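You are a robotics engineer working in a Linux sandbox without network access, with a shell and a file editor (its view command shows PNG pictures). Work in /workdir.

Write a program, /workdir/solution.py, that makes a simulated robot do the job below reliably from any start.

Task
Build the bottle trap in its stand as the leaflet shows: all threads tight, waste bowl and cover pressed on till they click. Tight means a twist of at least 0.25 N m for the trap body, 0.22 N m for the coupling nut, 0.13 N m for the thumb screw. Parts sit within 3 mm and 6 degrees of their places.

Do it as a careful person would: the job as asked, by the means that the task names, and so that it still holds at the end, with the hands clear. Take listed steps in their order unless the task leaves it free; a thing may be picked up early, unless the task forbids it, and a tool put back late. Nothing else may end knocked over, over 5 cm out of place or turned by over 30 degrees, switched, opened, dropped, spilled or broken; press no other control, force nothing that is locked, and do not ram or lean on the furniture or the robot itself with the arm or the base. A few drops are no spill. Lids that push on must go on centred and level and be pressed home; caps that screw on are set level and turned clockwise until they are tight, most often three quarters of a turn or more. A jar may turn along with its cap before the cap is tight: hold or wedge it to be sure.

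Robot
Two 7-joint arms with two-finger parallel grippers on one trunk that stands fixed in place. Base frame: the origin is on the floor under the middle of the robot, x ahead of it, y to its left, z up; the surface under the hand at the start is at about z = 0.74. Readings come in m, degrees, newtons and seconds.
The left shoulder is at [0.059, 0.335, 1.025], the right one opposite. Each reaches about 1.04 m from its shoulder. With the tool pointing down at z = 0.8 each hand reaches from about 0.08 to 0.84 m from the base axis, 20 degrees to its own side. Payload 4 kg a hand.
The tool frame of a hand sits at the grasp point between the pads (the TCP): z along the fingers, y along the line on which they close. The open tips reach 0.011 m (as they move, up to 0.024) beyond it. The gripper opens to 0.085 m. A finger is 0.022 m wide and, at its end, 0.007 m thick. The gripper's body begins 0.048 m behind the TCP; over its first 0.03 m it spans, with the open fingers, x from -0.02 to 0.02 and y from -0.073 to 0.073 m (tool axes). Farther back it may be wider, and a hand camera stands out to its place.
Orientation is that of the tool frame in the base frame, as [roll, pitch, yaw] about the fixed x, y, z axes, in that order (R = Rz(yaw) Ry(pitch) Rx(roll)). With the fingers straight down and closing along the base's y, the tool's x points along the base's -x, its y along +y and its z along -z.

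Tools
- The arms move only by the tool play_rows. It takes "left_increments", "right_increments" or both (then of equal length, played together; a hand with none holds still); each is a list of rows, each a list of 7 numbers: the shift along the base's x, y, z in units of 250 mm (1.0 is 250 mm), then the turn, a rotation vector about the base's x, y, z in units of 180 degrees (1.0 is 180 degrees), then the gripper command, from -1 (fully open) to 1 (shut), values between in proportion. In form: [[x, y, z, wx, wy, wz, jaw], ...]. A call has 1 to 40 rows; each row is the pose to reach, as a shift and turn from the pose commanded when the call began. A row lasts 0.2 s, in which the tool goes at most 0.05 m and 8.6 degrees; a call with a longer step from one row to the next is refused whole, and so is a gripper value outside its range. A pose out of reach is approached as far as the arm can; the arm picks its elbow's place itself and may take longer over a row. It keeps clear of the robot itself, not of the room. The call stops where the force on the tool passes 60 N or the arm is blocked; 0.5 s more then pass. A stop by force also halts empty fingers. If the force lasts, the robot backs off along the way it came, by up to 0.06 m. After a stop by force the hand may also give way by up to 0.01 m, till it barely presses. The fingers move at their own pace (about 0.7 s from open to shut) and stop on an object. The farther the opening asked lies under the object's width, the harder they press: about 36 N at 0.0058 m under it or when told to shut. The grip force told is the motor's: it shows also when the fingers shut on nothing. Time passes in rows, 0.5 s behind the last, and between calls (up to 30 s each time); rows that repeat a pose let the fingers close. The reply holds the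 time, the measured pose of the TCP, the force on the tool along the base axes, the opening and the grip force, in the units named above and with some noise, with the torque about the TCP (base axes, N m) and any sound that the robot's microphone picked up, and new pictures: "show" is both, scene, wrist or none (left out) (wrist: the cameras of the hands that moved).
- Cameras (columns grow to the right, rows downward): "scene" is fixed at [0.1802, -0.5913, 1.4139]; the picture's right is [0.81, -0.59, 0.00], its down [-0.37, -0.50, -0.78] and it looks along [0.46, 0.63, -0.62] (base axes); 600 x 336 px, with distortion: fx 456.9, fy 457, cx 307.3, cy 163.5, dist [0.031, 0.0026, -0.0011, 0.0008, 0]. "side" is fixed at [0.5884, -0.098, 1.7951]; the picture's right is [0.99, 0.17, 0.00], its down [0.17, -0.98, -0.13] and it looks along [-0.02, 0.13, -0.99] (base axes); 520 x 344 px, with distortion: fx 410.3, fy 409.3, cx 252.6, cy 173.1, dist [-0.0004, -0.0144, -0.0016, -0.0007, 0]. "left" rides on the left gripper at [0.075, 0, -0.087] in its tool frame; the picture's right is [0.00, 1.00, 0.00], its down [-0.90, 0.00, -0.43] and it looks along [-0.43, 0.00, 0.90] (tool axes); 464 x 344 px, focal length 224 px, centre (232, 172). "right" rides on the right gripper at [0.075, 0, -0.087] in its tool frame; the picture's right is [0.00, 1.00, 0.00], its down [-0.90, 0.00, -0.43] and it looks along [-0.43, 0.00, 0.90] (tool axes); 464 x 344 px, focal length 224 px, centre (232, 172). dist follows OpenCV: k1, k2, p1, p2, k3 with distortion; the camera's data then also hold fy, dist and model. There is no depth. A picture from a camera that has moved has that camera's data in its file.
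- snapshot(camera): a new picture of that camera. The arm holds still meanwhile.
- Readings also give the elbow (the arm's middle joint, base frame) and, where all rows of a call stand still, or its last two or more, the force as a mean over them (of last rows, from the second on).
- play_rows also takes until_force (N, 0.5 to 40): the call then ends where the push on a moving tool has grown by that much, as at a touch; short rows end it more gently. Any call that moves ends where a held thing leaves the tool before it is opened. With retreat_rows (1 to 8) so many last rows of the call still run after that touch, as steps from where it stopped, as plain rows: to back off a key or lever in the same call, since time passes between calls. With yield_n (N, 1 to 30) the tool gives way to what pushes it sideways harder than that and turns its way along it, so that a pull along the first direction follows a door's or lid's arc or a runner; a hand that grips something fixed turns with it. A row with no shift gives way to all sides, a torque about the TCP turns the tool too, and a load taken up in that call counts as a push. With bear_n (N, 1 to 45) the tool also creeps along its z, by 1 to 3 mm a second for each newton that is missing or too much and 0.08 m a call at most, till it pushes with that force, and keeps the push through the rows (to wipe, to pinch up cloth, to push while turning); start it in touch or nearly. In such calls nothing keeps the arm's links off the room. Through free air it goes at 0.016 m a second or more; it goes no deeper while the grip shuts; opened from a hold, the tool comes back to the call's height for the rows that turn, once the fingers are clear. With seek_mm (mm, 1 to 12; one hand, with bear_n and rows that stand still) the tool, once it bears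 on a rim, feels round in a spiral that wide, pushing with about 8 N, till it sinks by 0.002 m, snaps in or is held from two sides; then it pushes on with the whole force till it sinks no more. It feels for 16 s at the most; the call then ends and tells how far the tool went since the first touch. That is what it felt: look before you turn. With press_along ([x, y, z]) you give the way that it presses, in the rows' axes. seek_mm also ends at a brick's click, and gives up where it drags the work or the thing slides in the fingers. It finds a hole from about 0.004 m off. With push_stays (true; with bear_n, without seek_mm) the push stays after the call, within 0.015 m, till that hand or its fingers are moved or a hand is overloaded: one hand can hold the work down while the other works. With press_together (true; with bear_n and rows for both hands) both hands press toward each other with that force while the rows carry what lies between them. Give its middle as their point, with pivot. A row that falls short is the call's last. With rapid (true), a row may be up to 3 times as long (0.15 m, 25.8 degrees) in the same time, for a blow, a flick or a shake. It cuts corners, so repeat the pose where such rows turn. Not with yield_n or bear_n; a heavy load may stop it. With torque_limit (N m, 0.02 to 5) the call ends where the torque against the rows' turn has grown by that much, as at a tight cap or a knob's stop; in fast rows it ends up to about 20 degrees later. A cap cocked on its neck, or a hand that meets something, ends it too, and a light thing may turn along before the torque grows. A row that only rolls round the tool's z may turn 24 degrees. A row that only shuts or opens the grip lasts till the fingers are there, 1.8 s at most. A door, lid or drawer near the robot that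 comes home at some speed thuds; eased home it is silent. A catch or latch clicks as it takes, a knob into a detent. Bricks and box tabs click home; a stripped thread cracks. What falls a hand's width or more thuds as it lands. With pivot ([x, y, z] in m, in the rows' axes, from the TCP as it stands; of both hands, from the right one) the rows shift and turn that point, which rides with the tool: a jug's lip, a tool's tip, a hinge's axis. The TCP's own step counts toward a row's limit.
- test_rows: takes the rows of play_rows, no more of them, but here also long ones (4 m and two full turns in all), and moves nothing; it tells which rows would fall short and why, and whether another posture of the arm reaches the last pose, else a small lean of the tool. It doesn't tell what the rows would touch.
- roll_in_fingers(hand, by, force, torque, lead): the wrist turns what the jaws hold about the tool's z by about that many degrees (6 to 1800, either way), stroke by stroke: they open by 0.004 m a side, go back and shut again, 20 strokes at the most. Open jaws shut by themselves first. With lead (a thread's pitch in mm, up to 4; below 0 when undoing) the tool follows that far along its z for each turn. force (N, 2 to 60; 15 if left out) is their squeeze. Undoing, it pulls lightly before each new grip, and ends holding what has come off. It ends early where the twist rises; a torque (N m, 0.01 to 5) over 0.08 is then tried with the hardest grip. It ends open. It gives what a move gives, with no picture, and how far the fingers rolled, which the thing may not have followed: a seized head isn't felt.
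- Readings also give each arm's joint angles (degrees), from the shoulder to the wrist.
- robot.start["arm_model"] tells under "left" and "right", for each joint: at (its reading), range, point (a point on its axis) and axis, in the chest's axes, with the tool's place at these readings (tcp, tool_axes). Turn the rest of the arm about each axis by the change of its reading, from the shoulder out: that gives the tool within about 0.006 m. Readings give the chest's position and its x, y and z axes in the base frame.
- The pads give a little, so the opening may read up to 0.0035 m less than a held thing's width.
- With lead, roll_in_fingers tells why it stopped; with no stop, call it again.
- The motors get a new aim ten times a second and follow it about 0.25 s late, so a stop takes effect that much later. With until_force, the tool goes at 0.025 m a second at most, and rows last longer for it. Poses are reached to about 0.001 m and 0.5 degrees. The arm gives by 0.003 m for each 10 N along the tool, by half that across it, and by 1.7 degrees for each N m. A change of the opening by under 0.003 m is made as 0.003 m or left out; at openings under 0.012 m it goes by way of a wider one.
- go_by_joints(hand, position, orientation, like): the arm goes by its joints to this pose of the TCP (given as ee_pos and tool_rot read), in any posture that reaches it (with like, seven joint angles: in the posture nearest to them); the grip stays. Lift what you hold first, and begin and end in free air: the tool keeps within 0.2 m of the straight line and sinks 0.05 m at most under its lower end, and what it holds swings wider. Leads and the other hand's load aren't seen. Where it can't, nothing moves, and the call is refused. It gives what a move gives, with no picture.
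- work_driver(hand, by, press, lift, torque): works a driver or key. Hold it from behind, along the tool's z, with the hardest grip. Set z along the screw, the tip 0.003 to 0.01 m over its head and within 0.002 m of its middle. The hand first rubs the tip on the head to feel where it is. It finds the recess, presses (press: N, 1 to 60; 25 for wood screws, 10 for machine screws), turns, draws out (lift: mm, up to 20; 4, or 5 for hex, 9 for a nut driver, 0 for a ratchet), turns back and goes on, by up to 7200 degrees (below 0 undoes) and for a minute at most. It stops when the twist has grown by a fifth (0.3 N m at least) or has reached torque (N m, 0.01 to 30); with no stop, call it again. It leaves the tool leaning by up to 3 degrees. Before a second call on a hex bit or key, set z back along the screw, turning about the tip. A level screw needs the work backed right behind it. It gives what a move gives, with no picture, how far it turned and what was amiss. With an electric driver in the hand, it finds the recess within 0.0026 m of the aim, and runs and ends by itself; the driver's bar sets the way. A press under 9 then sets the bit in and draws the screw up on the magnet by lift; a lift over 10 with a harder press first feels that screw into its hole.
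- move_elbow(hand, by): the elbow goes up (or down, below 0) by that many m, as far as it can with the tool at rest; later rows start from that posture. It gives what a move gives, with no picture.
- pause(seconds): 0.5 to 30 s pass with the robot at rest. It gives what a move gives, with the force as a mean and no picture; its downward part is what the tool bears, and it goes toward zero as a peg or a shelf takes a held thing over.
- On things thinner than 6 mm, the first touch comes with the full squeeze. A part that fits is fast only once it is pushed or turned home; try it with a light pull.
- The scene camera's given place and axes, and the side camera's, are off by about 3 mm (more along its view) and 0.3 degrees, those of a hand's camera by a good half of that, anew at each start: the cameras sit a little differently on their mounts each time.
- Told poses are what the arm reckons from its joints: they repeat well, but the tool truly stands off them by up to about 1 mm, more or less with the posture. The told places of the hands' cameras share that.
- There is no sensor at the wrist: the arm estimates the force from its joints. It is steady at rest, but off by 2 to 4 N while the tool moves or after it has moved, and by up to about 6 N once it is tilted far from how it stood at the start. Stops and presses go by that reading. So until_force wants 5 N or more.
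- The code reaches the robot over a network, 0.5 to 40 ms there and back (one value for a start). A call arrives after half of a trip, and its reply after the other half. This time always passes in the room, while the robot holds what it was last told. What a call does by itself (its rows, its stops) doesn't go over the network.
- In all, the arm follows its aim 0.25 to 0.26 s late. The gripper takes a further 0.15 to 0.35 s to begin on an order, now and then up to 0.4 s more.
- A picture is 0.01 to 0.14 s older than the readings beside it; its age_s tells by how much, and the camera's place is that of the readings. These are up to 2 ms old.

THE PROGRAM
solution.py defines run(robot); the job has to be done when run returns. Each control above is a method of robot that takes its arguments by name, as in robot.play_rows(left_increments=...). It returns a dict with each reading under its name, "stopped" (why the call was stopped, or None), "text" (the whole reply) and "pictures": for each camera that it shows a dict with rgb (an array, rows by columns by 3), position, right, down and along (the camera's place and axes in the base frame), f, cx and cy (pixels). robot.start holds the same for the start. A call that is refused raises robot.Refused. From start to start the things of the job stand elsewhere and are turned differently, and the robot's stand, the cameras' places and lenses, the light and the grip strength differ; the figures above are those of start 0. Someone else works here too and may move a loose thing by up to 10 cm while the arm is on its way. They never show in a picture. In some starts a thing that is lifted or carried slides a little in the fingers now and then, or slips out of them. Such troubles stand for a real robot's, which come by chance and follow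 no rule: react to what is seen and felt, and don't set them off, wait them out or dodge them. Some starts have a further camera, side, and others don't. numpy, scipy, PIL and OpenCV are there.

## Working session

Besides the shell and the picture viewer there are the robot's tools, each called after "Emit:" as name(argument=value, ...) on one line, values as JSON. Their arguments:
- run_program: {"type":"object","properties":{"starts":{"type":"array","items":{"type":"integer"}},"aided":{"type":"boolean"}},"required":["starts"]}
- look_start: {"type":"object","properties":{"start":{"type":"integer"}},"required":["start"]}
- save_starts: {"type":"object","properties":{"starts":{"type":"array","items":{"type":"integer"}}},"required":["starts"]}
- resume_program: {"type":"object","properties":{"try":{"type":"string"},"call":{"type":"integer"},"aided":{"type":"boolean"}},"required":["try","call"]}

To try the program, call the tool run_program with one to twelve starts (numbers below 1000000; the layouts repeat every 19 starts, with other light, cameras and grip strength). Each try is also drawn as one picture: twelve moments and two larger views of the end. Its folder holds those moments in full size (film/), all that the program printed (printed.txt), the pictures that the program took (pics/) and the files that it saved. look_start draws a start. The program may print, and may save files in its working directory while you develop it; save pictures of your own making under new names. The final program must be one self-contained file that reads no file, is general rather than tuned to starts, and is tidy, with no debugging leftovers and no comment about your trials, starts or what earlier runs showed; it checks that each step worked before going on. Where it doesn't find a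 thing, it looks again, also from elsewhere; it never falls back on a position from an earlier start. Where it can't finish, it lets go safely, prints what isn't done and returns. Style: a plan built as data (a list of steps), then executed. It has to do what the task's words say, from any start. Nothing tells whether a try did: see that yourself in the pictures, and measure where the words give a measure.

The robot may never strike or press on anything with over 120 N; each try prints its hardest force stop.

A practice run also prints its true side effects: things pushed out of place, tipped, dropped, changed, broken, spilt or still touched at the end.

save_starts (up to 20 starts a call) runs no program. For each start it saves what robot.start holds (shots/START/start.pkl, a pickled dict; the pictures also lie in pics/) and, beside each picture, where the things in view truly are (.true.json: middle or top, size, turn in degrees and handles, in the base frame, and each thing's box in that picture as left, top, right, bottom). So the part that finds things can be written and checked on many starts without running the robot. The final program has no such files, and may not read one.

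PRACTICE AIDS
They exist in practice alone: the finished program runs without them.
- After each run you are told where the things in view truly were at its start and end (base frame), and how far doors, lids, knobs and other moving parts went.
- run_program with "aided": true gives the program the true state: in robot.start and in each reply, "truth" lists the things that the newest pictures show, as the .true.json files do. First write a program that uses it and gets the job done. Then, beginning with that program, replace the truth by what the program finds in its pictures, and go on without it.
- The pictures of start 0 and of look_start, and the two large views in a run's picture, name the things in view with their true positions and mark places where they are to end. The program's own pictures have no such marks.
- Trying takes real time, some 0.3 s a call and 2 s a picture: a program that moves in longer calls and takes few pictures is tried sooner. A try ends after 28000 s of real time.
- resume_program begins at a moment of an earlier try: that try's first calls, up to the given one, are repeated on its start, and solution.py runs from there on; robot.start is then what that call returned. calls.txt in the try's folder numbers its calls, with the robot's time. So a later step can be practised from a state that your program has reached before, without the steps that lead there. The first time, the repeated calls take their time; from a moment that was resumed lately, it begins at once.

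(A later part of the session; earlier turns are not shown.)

Emit:
run_program(starts=[130,131,132,133,134,135,136,137,138,139])

```text
start 130: the program ran to its end; ended at 1605 s after 1175 calls; force stops 0; side effects: none; picture: runs/070_start130/film.png
truly, at the start (base frame, m): trap cup middle [0.461, 0.181, 0.785], turned -90.0 degrees; hair sieve middle [0.551, 0.181, 0.78], turned -90.0 degrees; cup seal middle [0.641, 0.181, 0.765], turned -90.0 degrees; dip pipe middle [0.632, 0.396, 0.819], turned 87.0 degrees; pipe washer middle [0.461, 0.271, 0.766], turned -90.0 degrees; slip ring middle [0.461, 0.356, 0.765], turned -90.0 degrees; waste gasket middle [0.551, -0.079, 0.765], turned -90.0 degrees; fibre washer middle [0.641, -0.079, 0.765], turned -90.0 degrees; waste strainer middle [0.458, 0.028, 0.765], turned -60.0 degrees; trap body middle [0.667, 0.31, 0.779], turned 4.0 degrees; coupling nut middle [0.571, 0.4, 0.77], turned -3.0 degrees; waste bowl middle [0.482, -0.252, 0.78], turned 30.0 degrees; thumb screw middle [0.458, -0.182, 0.765], turned 78.0 degrees; waste cover middle [0.678, -0.196, 0.765], turned 42.0 degrees; trap stand middle [0.586, 0.051, 0.773], turned -90.0 degrees; trap parts board middle [0.546, 0.051, 0.759], turned -90.0 degrees
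truly, at the end (base frame, m): trap cup middle [0.587, 0.051, 0.805], turned -151.0 degrees; hair sieve middle [0.587, 0.051, 0.819], turned -164.0 degrees; cup seal middle [0.587, 0.05, 0.818], turned -105.0 degrees; dip pipe middle [0.588, 0.05, 0.888], turned -19.0 degrees; pipe washer middle [0.587, 0.05, 0.903], turned -128.0 degrees; slip ring middle [0.587, 0.05, 0.909], turned 115.0 degrees; waste gasket middle [0.587, 0.05, 0.976], turned -102.0 degrees; fibre washer middle [0.587, 0.05, 0.981], turned -79.0 degrees; waste strainer middle [0.587, 0.05, 0.976], turned -110.0 degrees; trap body middle [0.588, 0.031, 0.859], turned -87.0 degrees; coupling nut middle [0.587, 0.051, 0.901], turned -110.0 degrees; waste bowl middle [0.588, 0.05, 0.958], turned 107.0 degrees; thumb screw middle [0.588, 0.05, 0.979], turned 49.0 degrees; waste cover middle [0.588, 0.05, 0.999], turned 117.0 degrees; brown mailer left front ear middle [0.42, -0.511, 0.741], turned to -0.0 degrees (shut 90.0, open 0.0); brown mailer left outer wall middle [0.509, -0.502, 0.741], turned to -0.0 degrees (shut 90.0, open 0.0)
truly, parts that move: brown mailer left front ear turns from 90 (shut) to 0 (open) degrees: -0 at the start, -0 to -0 on the way, -0 at the end; brown mailer left wall top turns from 90 (shut) to 0 (open) degrees: 0 at the start, 0 to 0 on the way, 0 at the end; brown mailer front wall turns from 90 (shut) to 0 (open) degrees: 0 at the start, 0 to 0 on the way, 0 at the end; brown mailer left inner wall turns from 90 (shut) to 0 (open) degrees: 0 at the start, 0 to 0 on the way, 0 at the end; brown mailer left outer wall turns from 90 (shut) to 0 (open) degrees: -0 at the start, -0 to -0 on the way, -0 at the end
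The bottle trap is built.

start 131: the program ran to its end; ended at 1632 s after 1226 calls; force stops 0; side effects: none; picture: runs/070_start131/film.png
truly, at the start (base frame, m): trap cup middle [0.461, 0.081, 0.785], turned -90.0 degrees; hair sieve middle [0.454, -0.027, 0.78], turned -120.0 degrees; cup seal middle [0.641, 0.081, 0.765], turned -90.0 degrees; dip pipe middle [0.551, 0.171, 0.819], turned -90.0 degrees; pipe washer middle [0.461, 0.171, 0.766], turned -90.0 degrees; slip ring middle [0.461, 0.256, 0.765], turned -90.0 degrees; waste gasket middle [0.551, -0.179, 0.765], turned -90.0 degrees; fibre washer middle [0.641, -0.179, 0.765], turned -90.0 degrees; waste strainer middle [0.461, -0.269, 0.765], turned -90.0 degrees; trap body middle [0.693, 0.248, 0.776], turned -43.0 degrees; coupling nut middle [0.563, 0.089, 0.77], turned -140.0 degrees; waste bowl middle [0.548, -0.264, 0.78], turned -31.0 degrees; thumb screw middle [0.6, -0.353, 0.765], turned -27.0 degrees; waste cover middle [0.67, -0.287, 0.765], turned 8.0 degrees; trap stand middle [0.586, -0.049, 0.773], turned -90.0 degrees; trap parts board middle [0.546, -0.049, 0.759], turned -90.0 degrees
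truly, at the end (base frame, m): trap cup middle [0.587, -0.047, 0.805], turned -151.0 degrees; hair sieve middle [0.587, -0.046, 0.819], turned -76.0 degrees; cup seal middle [0.586, -0.047, 0.818], turned 140.0 degrees; dip pipe middle [0.586, -0.047, 0.888], turned -157.0 degrees; pipe washer middle [0.586, -0.048, 0.903], turned -114.0 degrees; slip ring middle [0.586, -0.047, 0.909], turned -123.0 degrees; waste gasket middle [0.586, -0.047, 0.976], turned -108.0 degrees; fibre washer middle [0.586, -0.047, 0.981], turned -85.0 degrees; waste strainer middle [0.586, -0.048, 0.976], turned -26.0 degrees; trap body middle [0.588, -0.067, 0.859], turned -86.0 degrees; coupling nut middle [0.587, -0.047, 0.901], turned -109.0 degrees; waste bowl middle [0.586, -0.047, 0.958], turned 45.0 degrees; thumb screw middle [0.586, -0.047, 0.979], turned 95.0 degrees; waste cover middle [0.586, -0.047, 0.999], turned 54.0 degrees; cup divider middle [0.593, 0.584, 0.806], turned -90.0 degrees; brown mailer left front ear middle [0.42, -0.611, 0.741], turned to -0.0 degrees (shut 90.0, open 0.0)
truly, parts that move: brown mailer left inner wall turns from 90 (shut) to 0 (open) degrees: 0 at the start, 0 to 0 on the way, 0 at the end; brown mailer left wall top turns from 90 (shut) to 0 (open) degrees: 0 at the start, 0 to 0 on the way, 0 at the end; brown mailer left front ear turns from 90 (shut) to 0 (open) degrees: -0 at the start, -0 to -0 on the way, -0 at the end
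The bottle trap is built.

start 132: the program ran to its end; ended at 1924 s after 1390 calls; force stops 0; side effects: none; picture: runs/070_start132/film.png
truly, at the start (base frame, m): trap cup middle [0.455, 0.065, 0.785], turned 151.0 degrees; hair sieve middle [0.537, 0.108, 0.78], turned 76.0 degrees; cup seal middle [0.641, 0.081, 0.765], turned -90.0 degrees; dip pipe middle [0.528, 0.193, 0.819], turned -95.0 degrees; pipe washer middle [0.461, 0.171, 0.766], turned -90.0 degrees; slip ring middle [0.461, 0.256, 0.765], turned -90.0 degrees; waste gasket middle [0.551, -0.179, 0.765], turned -90.0 degrees; fibre washer middle [0.641, -0.179, 0.765], turned -90.0 degrees; waste strainer middle [0.461, -0.269, 0.765], turned -90.0 degrees; trap body middle [0.64, 0.192, 0.781], turned -126.0 degrees; coupling nut middle [0.611, 0.299, 0.77], turned -55.0 degrees; waste bowl middle [0.452, -0.057, 0.78], turned 79.0 degrees; thumb screw middle [0.456, -0.2, 0.765], turned 23.0 degrees; waste cover middle [0.55, -0.327, 0.765], turned 69.0 degrees; trap stand middle [0.586, -0.049, 0.773], turned -90.0 degrees; trap parts board middle [0.546, -0.049, 0.759], turned -90.0 degrees
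truly, at the end (base frame, m): trap cup middle [0.586, -0.047, 0.805], turned 88.0 degrees; hair sieve middle [0.586, -0.046, 0.819], turned 17.0 degrees; cup seal middle [0.586, -0.047, 0.818], turned -116.0 degrees; dip pipe middle [0.586, -0.047, 0.888], turned -169.0 degrees; pipe washer middle [0.586, -0.048, 0.903], turned -127.0 degrees; slip ring middle [0.586, -0.048, 0.909], turned -126.0 degrees; waste gasket middle [0.586, -0.047, 0.976], turned -100.0 degrees; fibre washer middle [0.586, -0.047, 0.981], turned -100.0 degrees; waste strainer middle [0.586, -0.047, 0.976], turned -41.0 degrees; trap body middle [0.586, -0.067, 0.859], turned -89.0 degrees; coupling nut middle [0.586, -0.047, 0.901], turned -161.0 degrees; waste bowl middle [0.586, -0.047, 0.958], turned 109.0 degrees; thumb screw middle [0.586, -0.047, 0.979], turned -40.0 degrees; waste cover middle [0.586, -0.047, 0.999], turned 114.0 degrees; cup divider middle [0.593, 0.584, 0.806], turned -90.0 degrees; brown mailer left front ear middle [0.42, -0.611, 0.741], turned to -0.0 degrees (shut 90.0, open 0.0)
truly, parts that move: brown mailer left inner wall turns from 90 (shut) to 0 (open) degrees: 0 at the start, 0 to 0 on the way, 0 at the end; brown mailer left wall top turns from 90 (shut) to 0 (open) degrees: 0 at the start, 0 to 0 on the way, 0 at the end; brown mailer left front ear turns from 90 (shut) to 0 (open) degrees: -0 at the start, -0 to -0 on the way, -0 at the end
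The bottle trap is built.

start 133: the program ran to its end; ended at 1602 s after 1181 calls; force stops 0; side effects: none; picture: runs/070_start133/film.png
truly, at the start (base frame, m): trap cup middle [0.511, 0.181, 0.785], turned -90.0 degrees; hair sieve middle [0.601, 0.181, 0.78], turned -90.0 degrees; cup seal middle [0.691, 0.181, 0.765], turned -90.0 degrees; dip pipe middle [0.513, 0.086, 0.819], turned -21.0 degrees; pipe washer middle [0.511, 0.271, 0.766], turned -90.0 degrees; slip ring middle [0.511, 0.356, 0.765], turned -90.0 degrees; waste gasket middle [0.601, -0.079, 0.765], turned -90.0 degrees; fibre washer middle [0.691, -0.079, 0.765], turned -90.0 degrees; waste strainer middle [0.553, -0.219, 0.765], turned 159.0 degrees; trap body middle [0.691, 0.291, 0.794], turned 90.0 degrees; coupling nut middle [0.576, 0.321, 0.77], turned 169.0 degrees; waste bowl middle [0.511, -0.079, 0.78], turned -90.0 degrees; thumb screw middle [0.705, -0.267, 0.765], turned -179.0 degrees; waste cover middle [0.638, -0.216, 0.765], turned 0.0 degrees; trap stand middle [0.636, 0.051, 0.773], turned -90.0 degrees; trap parts board middle [0.596, 0.051, 0.759], turned -90.0 degrees
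truly, at the end (base frame, m): trap cup middle [0.636, 0.051, 0.805], turned -151.0 degrees; hair sieve middle [0.636, 0.051, 0.819], turned -167.0 degrees; cup seal middle [0.636, 0.051, 0.818], turned -91.0 degrees; dip pipe middle [0.636, 0.05, 0.888], turned -82.0 degrees; waste gasket middle [0.636, 0.05, 0.976], turned -102.0 degrees; fibre washer middle [0.636, 0.051, 0.981], turned -121.0 degrees; waste strainer middle [0.636, 0.051, 0.976], turned -144.0 degrees; trap body middle [0.637, 0.03, 0.859], turned -86.0 degrees; coupling nut middle [0.636, 0.051, 0.901], turned 80.0 degrees; waste bowl middle [0.636, 0.05, 0.958], turned -133.0 degrees; thumb screw middle [0.636, 0.05, 0.979], turned 117.0 degrees; waste cover middle [0.636, 0.05, 0.999], turned 58.0 degrees; brown mailer left front ear middle [0.47, -0.511, 0.741], turned to -0.0 degrees (shut 90.0, open 0.0); brown mailer front wall middle [0.469, -0.627, 0.741], turned to 0.0 degrees (shut 90.0, open 0.0); brown mailer left outer wall middle [0.559, -0.502, 0.741], turned to -0.0 degrees (shut 90.0, open 0.0); brown mailer left wall top middle [0.559, -0.467, 0.741], turned to 0.0 degrees (shut 90.0, open 0.0)
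truly, parts that move: brown mailer left front ear turns from 90 (shut) to 0 (open) degrees: -0 at the start, -0 to -0 on the way, -0 at the end; brown mailer left wall top turns from 90 (shut) to 0 (open) degrees: 0 at the start, 0 to 0 on the way, 0 at the end; brown mailer front wall turns from 90 (shut) to 0 (open) degrees: 0 at the start, 0 to 0 on the way, 0 at the end; brown mailer left inner wall turns from 90 (shut) to 0 (open) degrees: 0 at the start, 0 to 0 on the way, 0 at the end; brown mailer left outer wall turns from 90 (shut) to 0 (open) degrees: -0 at the start, -0 to -0 on the way, -0 at the end
The bottle trap is built.

start 134: the program ran to its end; ended at 1542 s after 1121 calls; force stops 0; side effects: none; picture: runs/070_start134/film.png
truly, at the start (base frame, m): trap cup middle [0.459, -0.011, 0.785], turned -23.0 degrees; hair sieve middle [0.491, 0.117, 0.78], turned 179.0 degrees; cup seal middle [0.641, 0.131, 0.765], turned -90.0 degrees; dip pipe middle [0.547, 0.255, 0.819], turned 146.0 degrees; pipe washer middle [0.461, 0.221, 0.766], turned -90.0 degrees; slip ring middle [0.461, 0.306, 0.765], turned -90.0 degrees; waste gasket middle [0.551, -0.129, 0.765], turned -90.0 degrees; fibre washer middle [0.641, -0.129, 0.765], turned -90.0 degrees; waste strainer middle [0.487, -0.256, 0.765], turned -54.0 degrees; trap body middle [0.641, 0.241, 0.794], turned 90.0 degrees; coupling nut middle [0.641, 0.339, 0.77], turned 60.0 degrees; waste bowl middle [0.461, -0.129, 0.78], turned -90.0 degrees; thumb screw middle [0.662, -0.206, 0.765], turned 86.0 degrees; waste cover middle [0.632, -0.294, 0.765], turned -53.0 degrees; trap stand middle [0.586, 0.001, 0.773], turned -90.0 degrees; trap parts board middle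 [0.546, 0.001, 0.759], turned -90.0 degrees
truly, at the end (base frame, m): trap cup middle [0.586, 0.002, 0.805], turned 29.0 degrees; hair sieve middle [0.587, 0.001, 0.819], turned 118.0 degrees; cup seal middle [0.586, 0.001, 0.818], turned -107.0 degrees; dip pipe middle [0.586, 0.003, 0.888], turned 64.0 degrees; pipe washer middle [0.586, 0.002, 0.903], turned -139.0 degrees; slip ring middle [0.586, 0.002, 0.909], turned -126.0 degrees; waste gasket middle [0.585, 0.002, 0.976], turned -98.0 degrees; fibre washer middle [0.586, 0.002, 0.981], turned -95.0 degrees; waste strainer middle [0.585, 0.002, 0.976], turned 0.0 degrees; trap body middle [0.587, -0.018, 0.859], turned -87.0 degrees; coupling nut middle [0.586, 0.002, 0.901], turned -45.0 degrees; waste bowl middle [0.586, 0.003, 0.958], turned -31.0 degrees; thumb screw middle [0.586, 0.003, 0.979], turned 109.0 degrees; waste cover middle [0.586, 0.003, 0.999], turned 35.0 degrees; cup divider middle [0.593, 0.634, 0.806], turned -90.0 degrees; brown mailer left front ear middle [0.42, -0.561, 0.741], turned to -0.0 degrees (shut 90.0, open 0.0)
truly, parts that move: brown mailer left inner wall turns from 90 (shut) to 0 (open) degrees: 0 at the start, 0 to 0 on the way, 0 at the end; brown mailer left wall top turns from 90 (shut) to 0 (open) degrees: 0 at the start, 0 to 0 on the way, 0 at the end; brown mailer left front ear turns from 90 (shut) to 0 (open) degrees: -0 at the start, -0 to -0 on the way, -0 at the end; brown mailer left outer wall turns from 90 (shut) to 0 (open) degrees: -0 at the start, -0 to -0 on the way, -0 at the end
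The bottle trap is built.

start 135: the program ran to its end; ended at 1733 s after 1290 calls; force stops 0; side effects: none; picture: runs/070_start135/film.png
truly, at the start (base frame, m): trap cup middle [0.461, 0.181, 0.785], turned -90.0 degrees; hair sieve middle [0.551, 0.181, 0.78], turned -90.0 degrees; cup seal middle [0.641, 0.181, 0.765], turned -90.0 degrees; dip pipe middle [0.623, 0.267, 0.819], turned -53.0 degrees; pipe washer middle [0.461, 0.271, 0.766], turned -90.0 degrees; slip ring middle [0.461, 0.356, 0.765], turned -90.0 degrees; waste gasket middle [0.551, -0.079, 0.765], turned -90.0 degrees; fibre washer middle [0.641, -0.079, 0.765], turned -90.0 degrees; waste strainer middle [0.456, -0.228, 0.765], turned 28.0 degrees; trap body middle [0.637, 0.352, 0.781], turned -2.0 degrees; coupling nut middle [0.543, 0.391, 0.77], turned -122.0 degrees; waste bowl middle [0.461, -0.079, 0.78], turned -90.0 degrees; thumb screw middle [0.477, 0.039, 0.765], turned 21.0 degrees; waste cover middle [0.667, -0.196, 0.765], turned 148.0 degrees; cup divider middle [0.593, 0.684, 0.806], turned -90.0 degrees; glass peg middle [0.751, 0.667, 0.815], turned -90.0 degrees
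truly, at the end (base frame, m): trap cup middle [0.587, 0.05, 0.805], turned -152.0 degrees; hair sieve middle [0.587, 0.049, 0.819], turned -168.0 degrees; cup seal middle [0.587, 0.05, 0.818], turned -123.0 degrees; dip pipe middle [0.587, 0.05, 0.888], turned -105.0 degrees; pipe washer middle [0.588, 0.05, 0.903], turned -142.0 degrees; slip ring middle [0.587, 0.049, 0.909], turned 115.0 degrees; waste gasket middle [0.587, 0.05, 0.976], turned -106.0 degrees; fibre washer middle [0.587, 0.05, 0.981], turned -84.0 degrees; waste strainer middle [0.587, 0.05, 0.976], turned 91.0 degrees; trap body middle [0.587, 0.03, 0.859], turned -89.0 degrees; coupling nut middle [0.587, 0.05, 0.901], turned 130.0 degrees; waste bowl middle [0.587, 0.05, 0.958], turned -138.0 degrees; thumb screw middle [0.587, 0.05, 0.979], turned -14.0 degrees; waste cover middle [0.587, 0.05, 0.999], turned -137.0 degrees; brown mailer left front ear middle [0.42, -0.511, 0.741], turned to -0.0 degrees (shut 90.0, open 0.0); brown mailer left outer wall middle [0.509, -0.502, 0.741], turned to -0.0 degrees (shut 90.0, open 0.0)
truly, parts that move: brown mailer left front ear turns from 90 (shut) to 0 (open) degrees: -0 at the start, -0 to -0 on the way, -0 at the end; brown mailer left wall top turns from 90 (shut) to 0 (open) degrees: 0 at the start, 0 to 0 on the way, 0 at the end; brown mailer left outer wall turns from 90 (shut) to 0 (open) degrees: -0 at the start, -0 to -0 on the way, -0 at the end; brown mailer left inner wall turns from 90 (shut) to 0 (open) degrees: 0 at the start, 0 to 0 on the way, 0 at the end
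The bottle trap is built.

start 136: the program ran to its end; ended at 1897 s after 1312 calls; force stops 0; side effects: none; picture: runs/070_start136/film.png
truly, at the start (base frame, m): trap cup middle [0.511, 0.081, 0.785], turned -90.0 degrees; hair sieve middle [0.586, 0.11, 0.78], turned -15.0 degrees; cup seal middle [0.691, 0.081, 0.765], turned -90.0 degrees; dip pipe middle [0.601, 0.171, 0.819], turned -90.0 degrees; pipe washer middle [0.511, 0.171, 0.766], turned -90.0 degrees; slip ring middle [0.511, 0.256, 0.765], turned -90.0 degrees; waste gasket middle [0.601, -0.179, 0.765], turned -90.0 degrees; fibre washer middle [0.691, -0.179, 0.765], turned -90.0 degrees; waste strainer middle [0.526, -0.265, 0.765], turned -136.0 degrees; trap body middle [0.679, 0.189, 0.781], turned -93.0 degrees; coupling nut middle [0.686, 0.299, 0.77], turned -109.0 degrees; waste bowl middle [0.685, -0.343, 0.78], turned 93.0 degrees; thumb screw middle [0.53, -0.153, 0.765], turned -88.0 degrees; waste cover middle [0.537, -0.365, 0.765], turned -23.0 degrees; trap stand middle [0.636, -0.049, 0.773], turned -90.0 degrees; trap parts board middle [0.596, -0.049, 0.759], turned -90.0 degrees
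truly, at the end (base frame, m): trap cup middle [0.638, -0.048, 0.805], turned -33.0 degrees; hair sieve middle [0.639, -0.048, 0.819], turned 27.0 degrees; cup seal middle [0.638, -0.047, 0.818], turned -125.0 degrees; dip pipe middle [0.638, -0.048, 0.888], turned -146.0 degrees; pipe washer middle [0.638, -0.048, 0.903], turned -78.0 degrees; slip ring middle [0.638, -0.048, 0.909], turned -115.0 degrees; waste gasket middle [0.638, -0.048, 0.976], turned -97.0 degrees; fibre washer middle [0.638, -0.048, 0.981], turned -97.0 degrees; waste strainer middle [0.638, -0.049, 0.976], turned -86.0 degrees; trap body middle [0.638, -0.068, 0.859], turned -91.0 degrees; coupling nut middle [0.638, -0.048, 0.901], turned 160.0 degrees; waste bowl middle [0.638, -0.048, 0.958], turned 180.0 degrees; thumb screw middle [0.638, -0.048, 0.979], turned -47.0 degrees; waste cover middle [0.638, -0.048, 0.999], turned 66.0 degrees; cup divider middle [0.643, 0.584, 0.806], turned -90.0 degrees; brown mailer left front ear middle [0.47, -0.611, 0.741], turned to -0.0 degrees (shut 90.0, open 0.0)
truly, parts that move: brown mailer left inner wall turns from 90 (shut) to 0 (open) degrees: 0 at the start, 0 to 0 on the way, 0 at the end; brown mailer left front ear turns from 90 (shut) to 0 (open) degrees: -0 at the start, -0 to -0 on the way, -0 at the end
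The bottle trap is built.

start 137: the program ran to its end; ended at 1672 s after 1015 calls; force stops 0; side effects: st bowl on the floor; picture: runs/070_start137/film.png
truly, at the start (base frame, m): trap cup middle [0.511, 0.081, 0.785], turned -90.0 degrees; hair sieve middle [0.601, 0.081, 0.78], turned -90.0 degrees; cup seal middle [0.691, 0.081, 0.765], turned -90.0 degrees; dip pipe middle [0.601, 0.171, 0.819], turned -90.0 degrees; pipe washer middle [0.511, 0.171, 0.766], turned -90.0 degrees; slip ring middle [0.511, 0.256, 0.765], turned -90.0 degrees; waste gasket middle [0.601, -0.179, 0.765], turned -90.0 degrees; fibre washer middle [0.691, -0.179, 0.765], turned -90.0 degrees; waste strainer middle [0.68, -0.364, 0.765], turned 157.0 degrees; trap body middle [0.693, 0.241, 0.781], turned 77.0 degrees; coupling nut middle [0.595, 0.3, 0.77], turned -111.0 degrees; waste bowl middle [0.704, -0.263, 0.78], turned -169.0 degrees; thumb screw middle [0.64, -0.25, 0.765], turned 5.0 degrees; waste cover middle [0.51, -0.073, 0.765], turned 152.0 degrees; trap parts board middle [0.596, -0.049, 0.759], turned -90.0 degrees; trap stand middle [0.636, -0.049, 0.773], turned -90.0 degrees
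truly, at the end (base frame, m): trap cup middle [0.637, -0.048, 0.805], turned -33.0 degrees; hair sieve middle [0.637, -0.048, 0.819], turned -40.0 degrees; cup seal middle [0.637, -0.048, 0.818], turned -102.0 degrees; dip pipe middle [0.637, -0.048, 0.888], turned -150.0 degrees; pipe washer middle [0.637, -0.048, 0.903], turned -94.0 degrees; slip ring middle [0.637, -0.049, 0.909], turned -126.0 degrees; waste gasket middle [0.601, -0.179, 0.765], turned -90.0 degrees; fibre washer middle [0.691, -0.179, 0.765], turned -90.0 degrees; waste strainer middle [0.68, -0.364, 0.765], turned 157.0 degrees; trap body middle [0.637, -0.068, 0.859], turned -89.0 degrees; coupling nut middle [0.637, -0.048, 0.901], turned 165.0 degrees; waste bowl middle [0.309, -0.105, 0.026], turned 71.0 degrees; thumb screw middle [0.643, -0.248, 0.765], turned 38.0 degrees; waste cover middle [0.512, -0.08, 0.765], turned 164.0 degrees; brown mailer left front ear middle [0.469, -0.611, 0.741], turned to -0.0 degrees (shut 90.0, open 0.0); cup divider middle [0.643, 0.584, 0.806], turned -90.0 degrees
truly, parts that move: brown mailer left inner wall turns from 90 (shut) to 0 (open) degrees: 0 at the start, 0 to 0 on the way, 0 at the end; brown mailer left front ear turns from 90 (shut) to 0 (open) degrees: -0 at the start, -0 to -0 on the way, -0 at the end
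Stopped: not to be seen: waste bowl. Not done: place the waste bowl, press the waste bowl, place the waste gasket, place the fibre washer, place the waste strainer, place the thumb screw, wring the thumb screw, place the waste cover, press the waste cover

start 138: the program ran to its end; ended at 1984 s after 1349 calls; force stops 0; side effects: st cover on the floor; picture: runs/070_start138/film.png
truly, at the start (base frame, m): trap cup middle [0.51, -0.166, 0.785], turned 88.0 degrees; hair sieve middle [0.71, 0.284, 0.78], turned -87.0 degrees; cup seal middle [0.691, 0.081, 0.765], turned -90.0 degrees; dip pipe middle [0.625, 0.203, 0.819], turned -100.0 degrees; pipe washer middle [0.511, 0.171, 0.766], turned -90.0 degrees; slip ring middle [0.511, 0.256, 0.765], turned -90.0 degrees; waste gasket middle [0.601, -0.179, 0.765], turned -90.0 degrees; fibre washer middle [0.691, -0.179, 0.765], turned -90.0 degrees; waste strainer middle [0.511, -0.269, 0.765], turned -90.0 degrees; trap body middle [0.748, 0.163, 0.775], turned -180.0 degrees; coupling nut middle [0.523, 0.08, 0.77], turned 165.0 degrees; waste bowl middle [0.507, -0.086, 0.78], turned -82.0 degrees; thumb screw middle [0.561, -0.326, 0.765], turned -47.0 degrees; waste cover middle [0.688, -0.307, 0.765], turned -170.0 degrees; trap parts board middle [0.596, -0.049, 0.759], turned -90.0 degrees; trap stand middle [0.636, -0.049, 0.773], turned -90.0 degrees
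truly, at the end (base frame, m): trap cup middle [0.636, -0.048, 0.805], turned 150.0 degrees; hair sieve middle [0.636, -0.049, 0.819], turned -169.0 degrees; cup seal middle [0.636, -0.049, 0.818], turned -102.0 degrees; dip pipe middle [0.637, -0.048, 0.888], turned -160.0 degrees; pipe washer middle [0.636, -0.048, 0.903], turned -92.0 degrees; slip ring middle [0.637, -0.048, 0.909], turned -124.0 degrees; waste gasket middle [0.637, -0.048, 0.976], turned -103.0 degrees; fibre washer middle [0.636, -0.048, 0.981], turned -81.0 degrees; waste strainer middle [0.637, -0.048, 0.976], turned -21.0 degrees; trap body middle [0.638, -0.068, 0.859], turned -85.0 degrees; coupling nut middle [0.636, -0.048, 0.901], turned -158.0 degrees; waste bowl middle [0.637, -0.048, 0.958], turned -36.0 degrees; thumb screw middle [0.637, -0.048, 0.979], turned 73.0 degrees; waste cover middle [-0.094, -0.348, 0.009], turned -95.0 degrees; brown mailer left front ear middle [0.469, -0.611, 0.741], turned to -0.0 degrees (shut 90.0, open 0.0); cup divider middle [0.643, 0.584, 0.806], turned -90.0 degrees
truly, parts that move: brown mailer left inner wall turns from 90 (shut) to 0 (open) degrees: 0 at the start, 0 to 0 on the way, 0 at the end; brown mailer left front ear turns from 90 (shut) to 0 (open) degrees: -0 at the start, -0 to -0 on the way, -0 at the end
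Stopped: not to be seen: waste cover. Not done: place the waste cover, press the waste cover

start 139: the program ran to its end; ended at 1811 s after 1316 calls; force stops 0; side effects: none; picture: runs/070_start139/film.png
truly, at the start (base frame, m): trap cup middle [0.47, 0.108, 0.785], turned -178.0 degrees; hair sieve middle [0.485, 0.178, 0.78], turned -89.0 degrees; cup seal middle [0.641, 0.181, 0.765], turned -90.0 degrees; dip pipe middle [0.551, 0.271, 0.819], turned -90.0 degrees; pipe washer middle [0.461, 0.271, 0.766], turned -90.0 degrees; slip ring middle [0.461, 0.356, 0.765], turned -90.0 degrees; waste gasket middle [0.551, -0.079, 0.765], turned -90.0 degrees; fibre washer middle [0.641, -0.079, 0.765], turned -90.0 degrees; waste strainer middle [0.453, -0.262, 0.765], turned 142.0 degrees; trap body middle [0.678, 0.332, 0.78], turned -40.0 degrees; coupling nut middle [0.545, 0.341, 0.77], turned -105.0 degrees; waste bowl middle [0.461, -0.079, 0.78], turned -90.0 degrees; thumb screw middle [0.483, -0.022, 0.765], turned 23.0 degrees; waste cover middle [0.652, -0.206, 0.765], turned -125.0 degrees; trap stand middle [0.586, 0.051, 0.773], turned -90.0 degrees; trap parts board middle [0.546, 0.051, 0.759], turned -90.0 degrees
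truly, at the end (base frame, m): trap cup middle [0.588, 0.051, 0.805], turned 147.0 degrees; hair sieve middle [0.588, 0.051, 0.819], turned -166.0 degrees; cup seal middle [0.588, 0.052, 0.818], turned -105.0 degrees; dip pipe middle [0.589, 0.051, 0.888], turned -170.0 degrees; pipe washer middle [0.589, 0.051, 0.903], turned -137.0 degrees; slip ring middle [0.589, 0.051, 0.909], turned -126.0 degrees; waste gasket middle [0.588, 0.051, 0.976], turned -104.0 degrees; fibre washer middle [0.588, 0.051, 0.981], turned -126.0 degrees; waste strainer middle [0.589, 0.051, 0.976], turned -153.0 degrees; trap body middle [0.589, 0.031, 0.859], turned -90.0 degrees; coupling nut middle [0.589, 0.051, 0.901], turned 118.0 degrees; waste bowl middle [0.589, 0.051, 0.958], turned -138.0 degrees; thumb screw middle [0.589, 0.051, 0.979], turned 107.0 degrees; waste cover middle [0.589, 0.051, 0.999], turned -51.0 degrees; brown mailer left front ear middle [0.419, -0.511, 0.741], turned to -0.0 degrees (shut 90.0, open 0.0); cup divider middle [0.593, 0.684, 0.806], turned -90.0 degrees
truly, parts that move: brown mailer left front ear turns from 90 (shut) to 0 (open) degrees: -0 at the start, -0 to -0 on the way, -0 at the end; brown mailer left wall top turns from 90 (shut) to 0 (open) degrees: 0 at the start, 0 to 0 on the way, 0 at the end; brown mailer left outer wall turns from 90 (shut) to 0 (open) degrees: -0 at the start, -0 to -0 on the way, -0 at the end; brown mailer front wall turns from 90 (shut) to 0 (open) degrees: 0 at the start, 0 to 0 on the way, 0 at the end; brown mailer left inner wall turns from 90 (shut) to 0 (open) degrees: 0 at the start, 0 to 0 on the way, 0 at the end
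The bottle trap is built.
```

View /workdir/runs/070_start137/film.png

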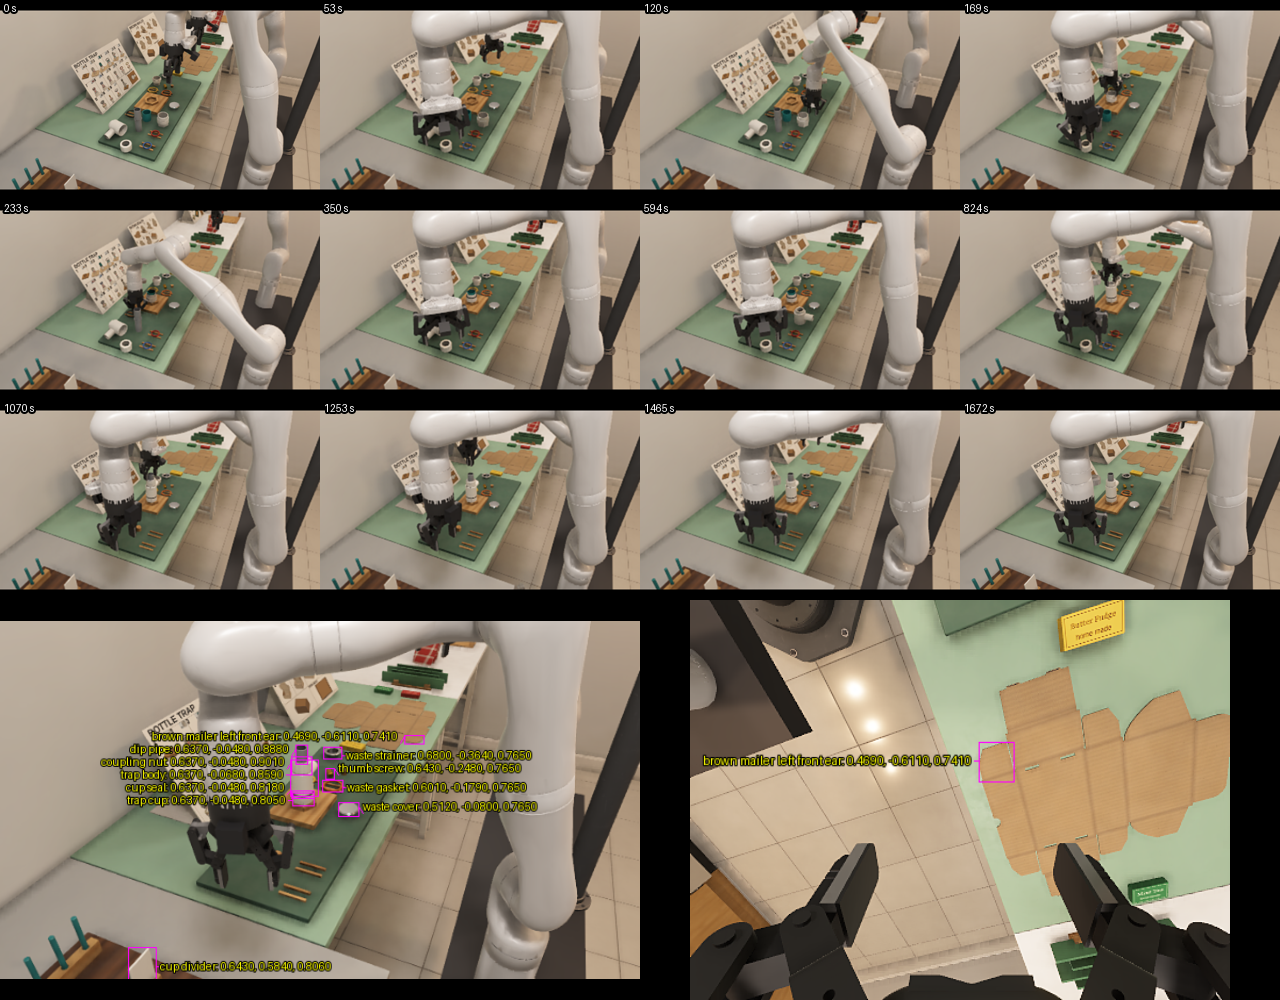

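View /workdir/runs/070_start138/film.png

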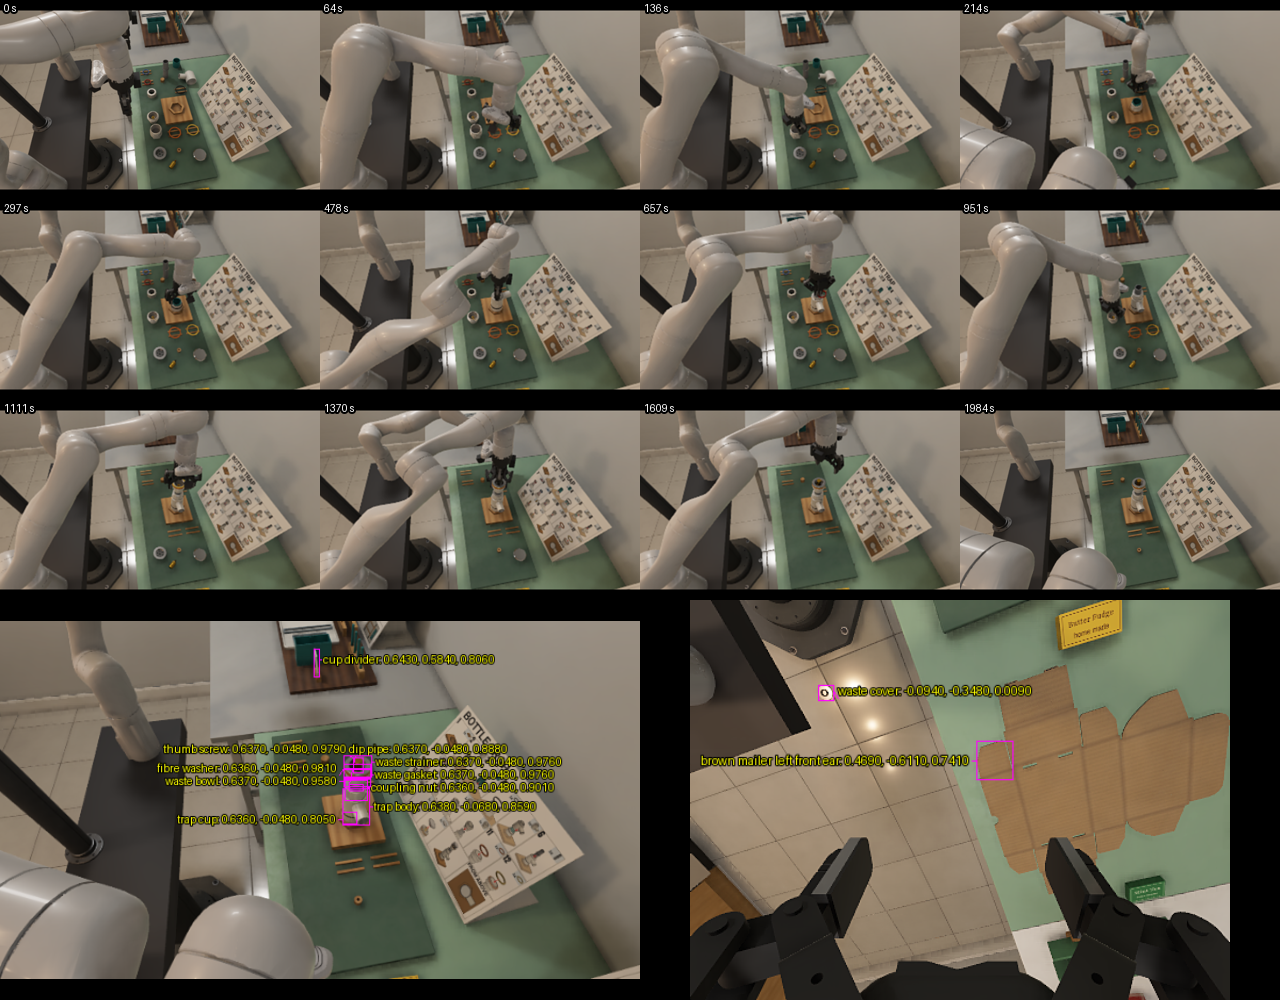

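```bash
cd /workdir; wc -l src/*.py; cat mk3.sh mkfinal.sh sm.sh ex.sh edit.py; ls runs/070_start137 runs/070_start137/pics | head -30; ls runs/070_start137/pics | tail -60
```

```text
   236 src/a_geom.py
    94 src/b_parts.py
    76 src/c_hand.py
   263 src/d_vision.py
   319 src/e_scene.py
   211 src/f_arm.py
   507 src/g_job.py
   414 src/h_build.py
    70 src/i_plan.py
  2190 total
#!/bin/bash
(for f in src/*.py; do cat $f; echo; echo; done; cat log.py "$@") > solution.py
#!/bin/bash
python - <<'P'
import glob
open('solution.py','w').write('\n\n\n'.join(open(f).read().strip('\n') for f in sorted(glob.glob('src/*.py')))+'\n')
P
#!/bin/bash
# usage: sm.sh RUN[_startS] : troubles of each start
for d in runs/$1*; do echo "== $d: $(tail -1 $d/calls.txt | cut -d' ' -f1,2) | $(tail -1 $d/printed.txt | cut -c1-60)"; grep -a '####\|relocate\|Traceback\|search:\|examine:' $d/log.txt | grep -av 'recover.*(the held thing left the tool)' | sed -E 's/^ *([0-9]+) +[0-9.]+ +/\1 /; s/recover #### //; s/Trouble|the (left|right) hand did not arrive|stopped in row [0-9]+|; the commanded pose.*|[()]|'"'"'//g; s/ +/ /g' | cut -c1-${W:-135} | head -${N:-40}; done
#!/bin/bash
# usage: ex.sh RUN_startS from to [width]
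awk -v a=$2 -v b=$3 '$1>=a && $1<=b' runs/$1/log.txt | grep -av 'force on the tool changed\|move_elbow None' | cut -c1-${4:-190}
s=None;path=None
def edit(p):
    global s,path
    if path: open(path,'w').write(s)
    path=p and ('/workdir/'+p if p=='log.py' else '/workdir/src/'+p);s=path and open(path).read()
def rep(a,b):
    global s
    assert a in s,a
    s=s.replace(a,b)
def between(a,b,new):
    global s
    i=s.index(a);j=s.index(b,i) if b else len(s);s=s[:i]+new+s[j:]
runs/070_start137:
calls.txt
film
film.png
pics
printed.txt
solution.py

runs/070_start137/pics:
000_left.json
000_left.png
000_right.json
000_right.png
000_scene.json
000_scene.png
000_side.json
000_side.png
003_left.json
003_left.png
006_right.json
006_right.png
013_left.json
013_left.png
017_left.json
017_left.png
022_left.json
022_left.png
027_left.json
027_left.png
034_right.json
856_right.json
856_right.png
859_right.json
859_right.png
880_right.json
880_right.png
893_right.json
893_right.png
897_right.json
897_right.png
901_right.json
901_right.png
904_right.json
904_right.png
907_right.json
907_right.png
910_right.json
910_right.png
914_right.json
914_right.png
920_left.json
920_left.png
924_left.json
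924_left.png
928_left.json
928_left.png
932_left.json
932_left.png
936_right.json
936_right.png
939_right.json
939_right.png
943_right.json
943_right.png
947_right.json
947_right.png
953_left.json
953_left.png
956_left.json
956_left.png
959_left.json
959_left.png
963_left.json
963_left.png
968_right.json
968_right.png
971_right.json
971_right.png
974_right.json
974_right.png
978_right.json
978_right.png
986_right.json
986_right.png
990_right.json
990_right.png
994_right.json
994_right.png
997_right.json
997_right.png
```

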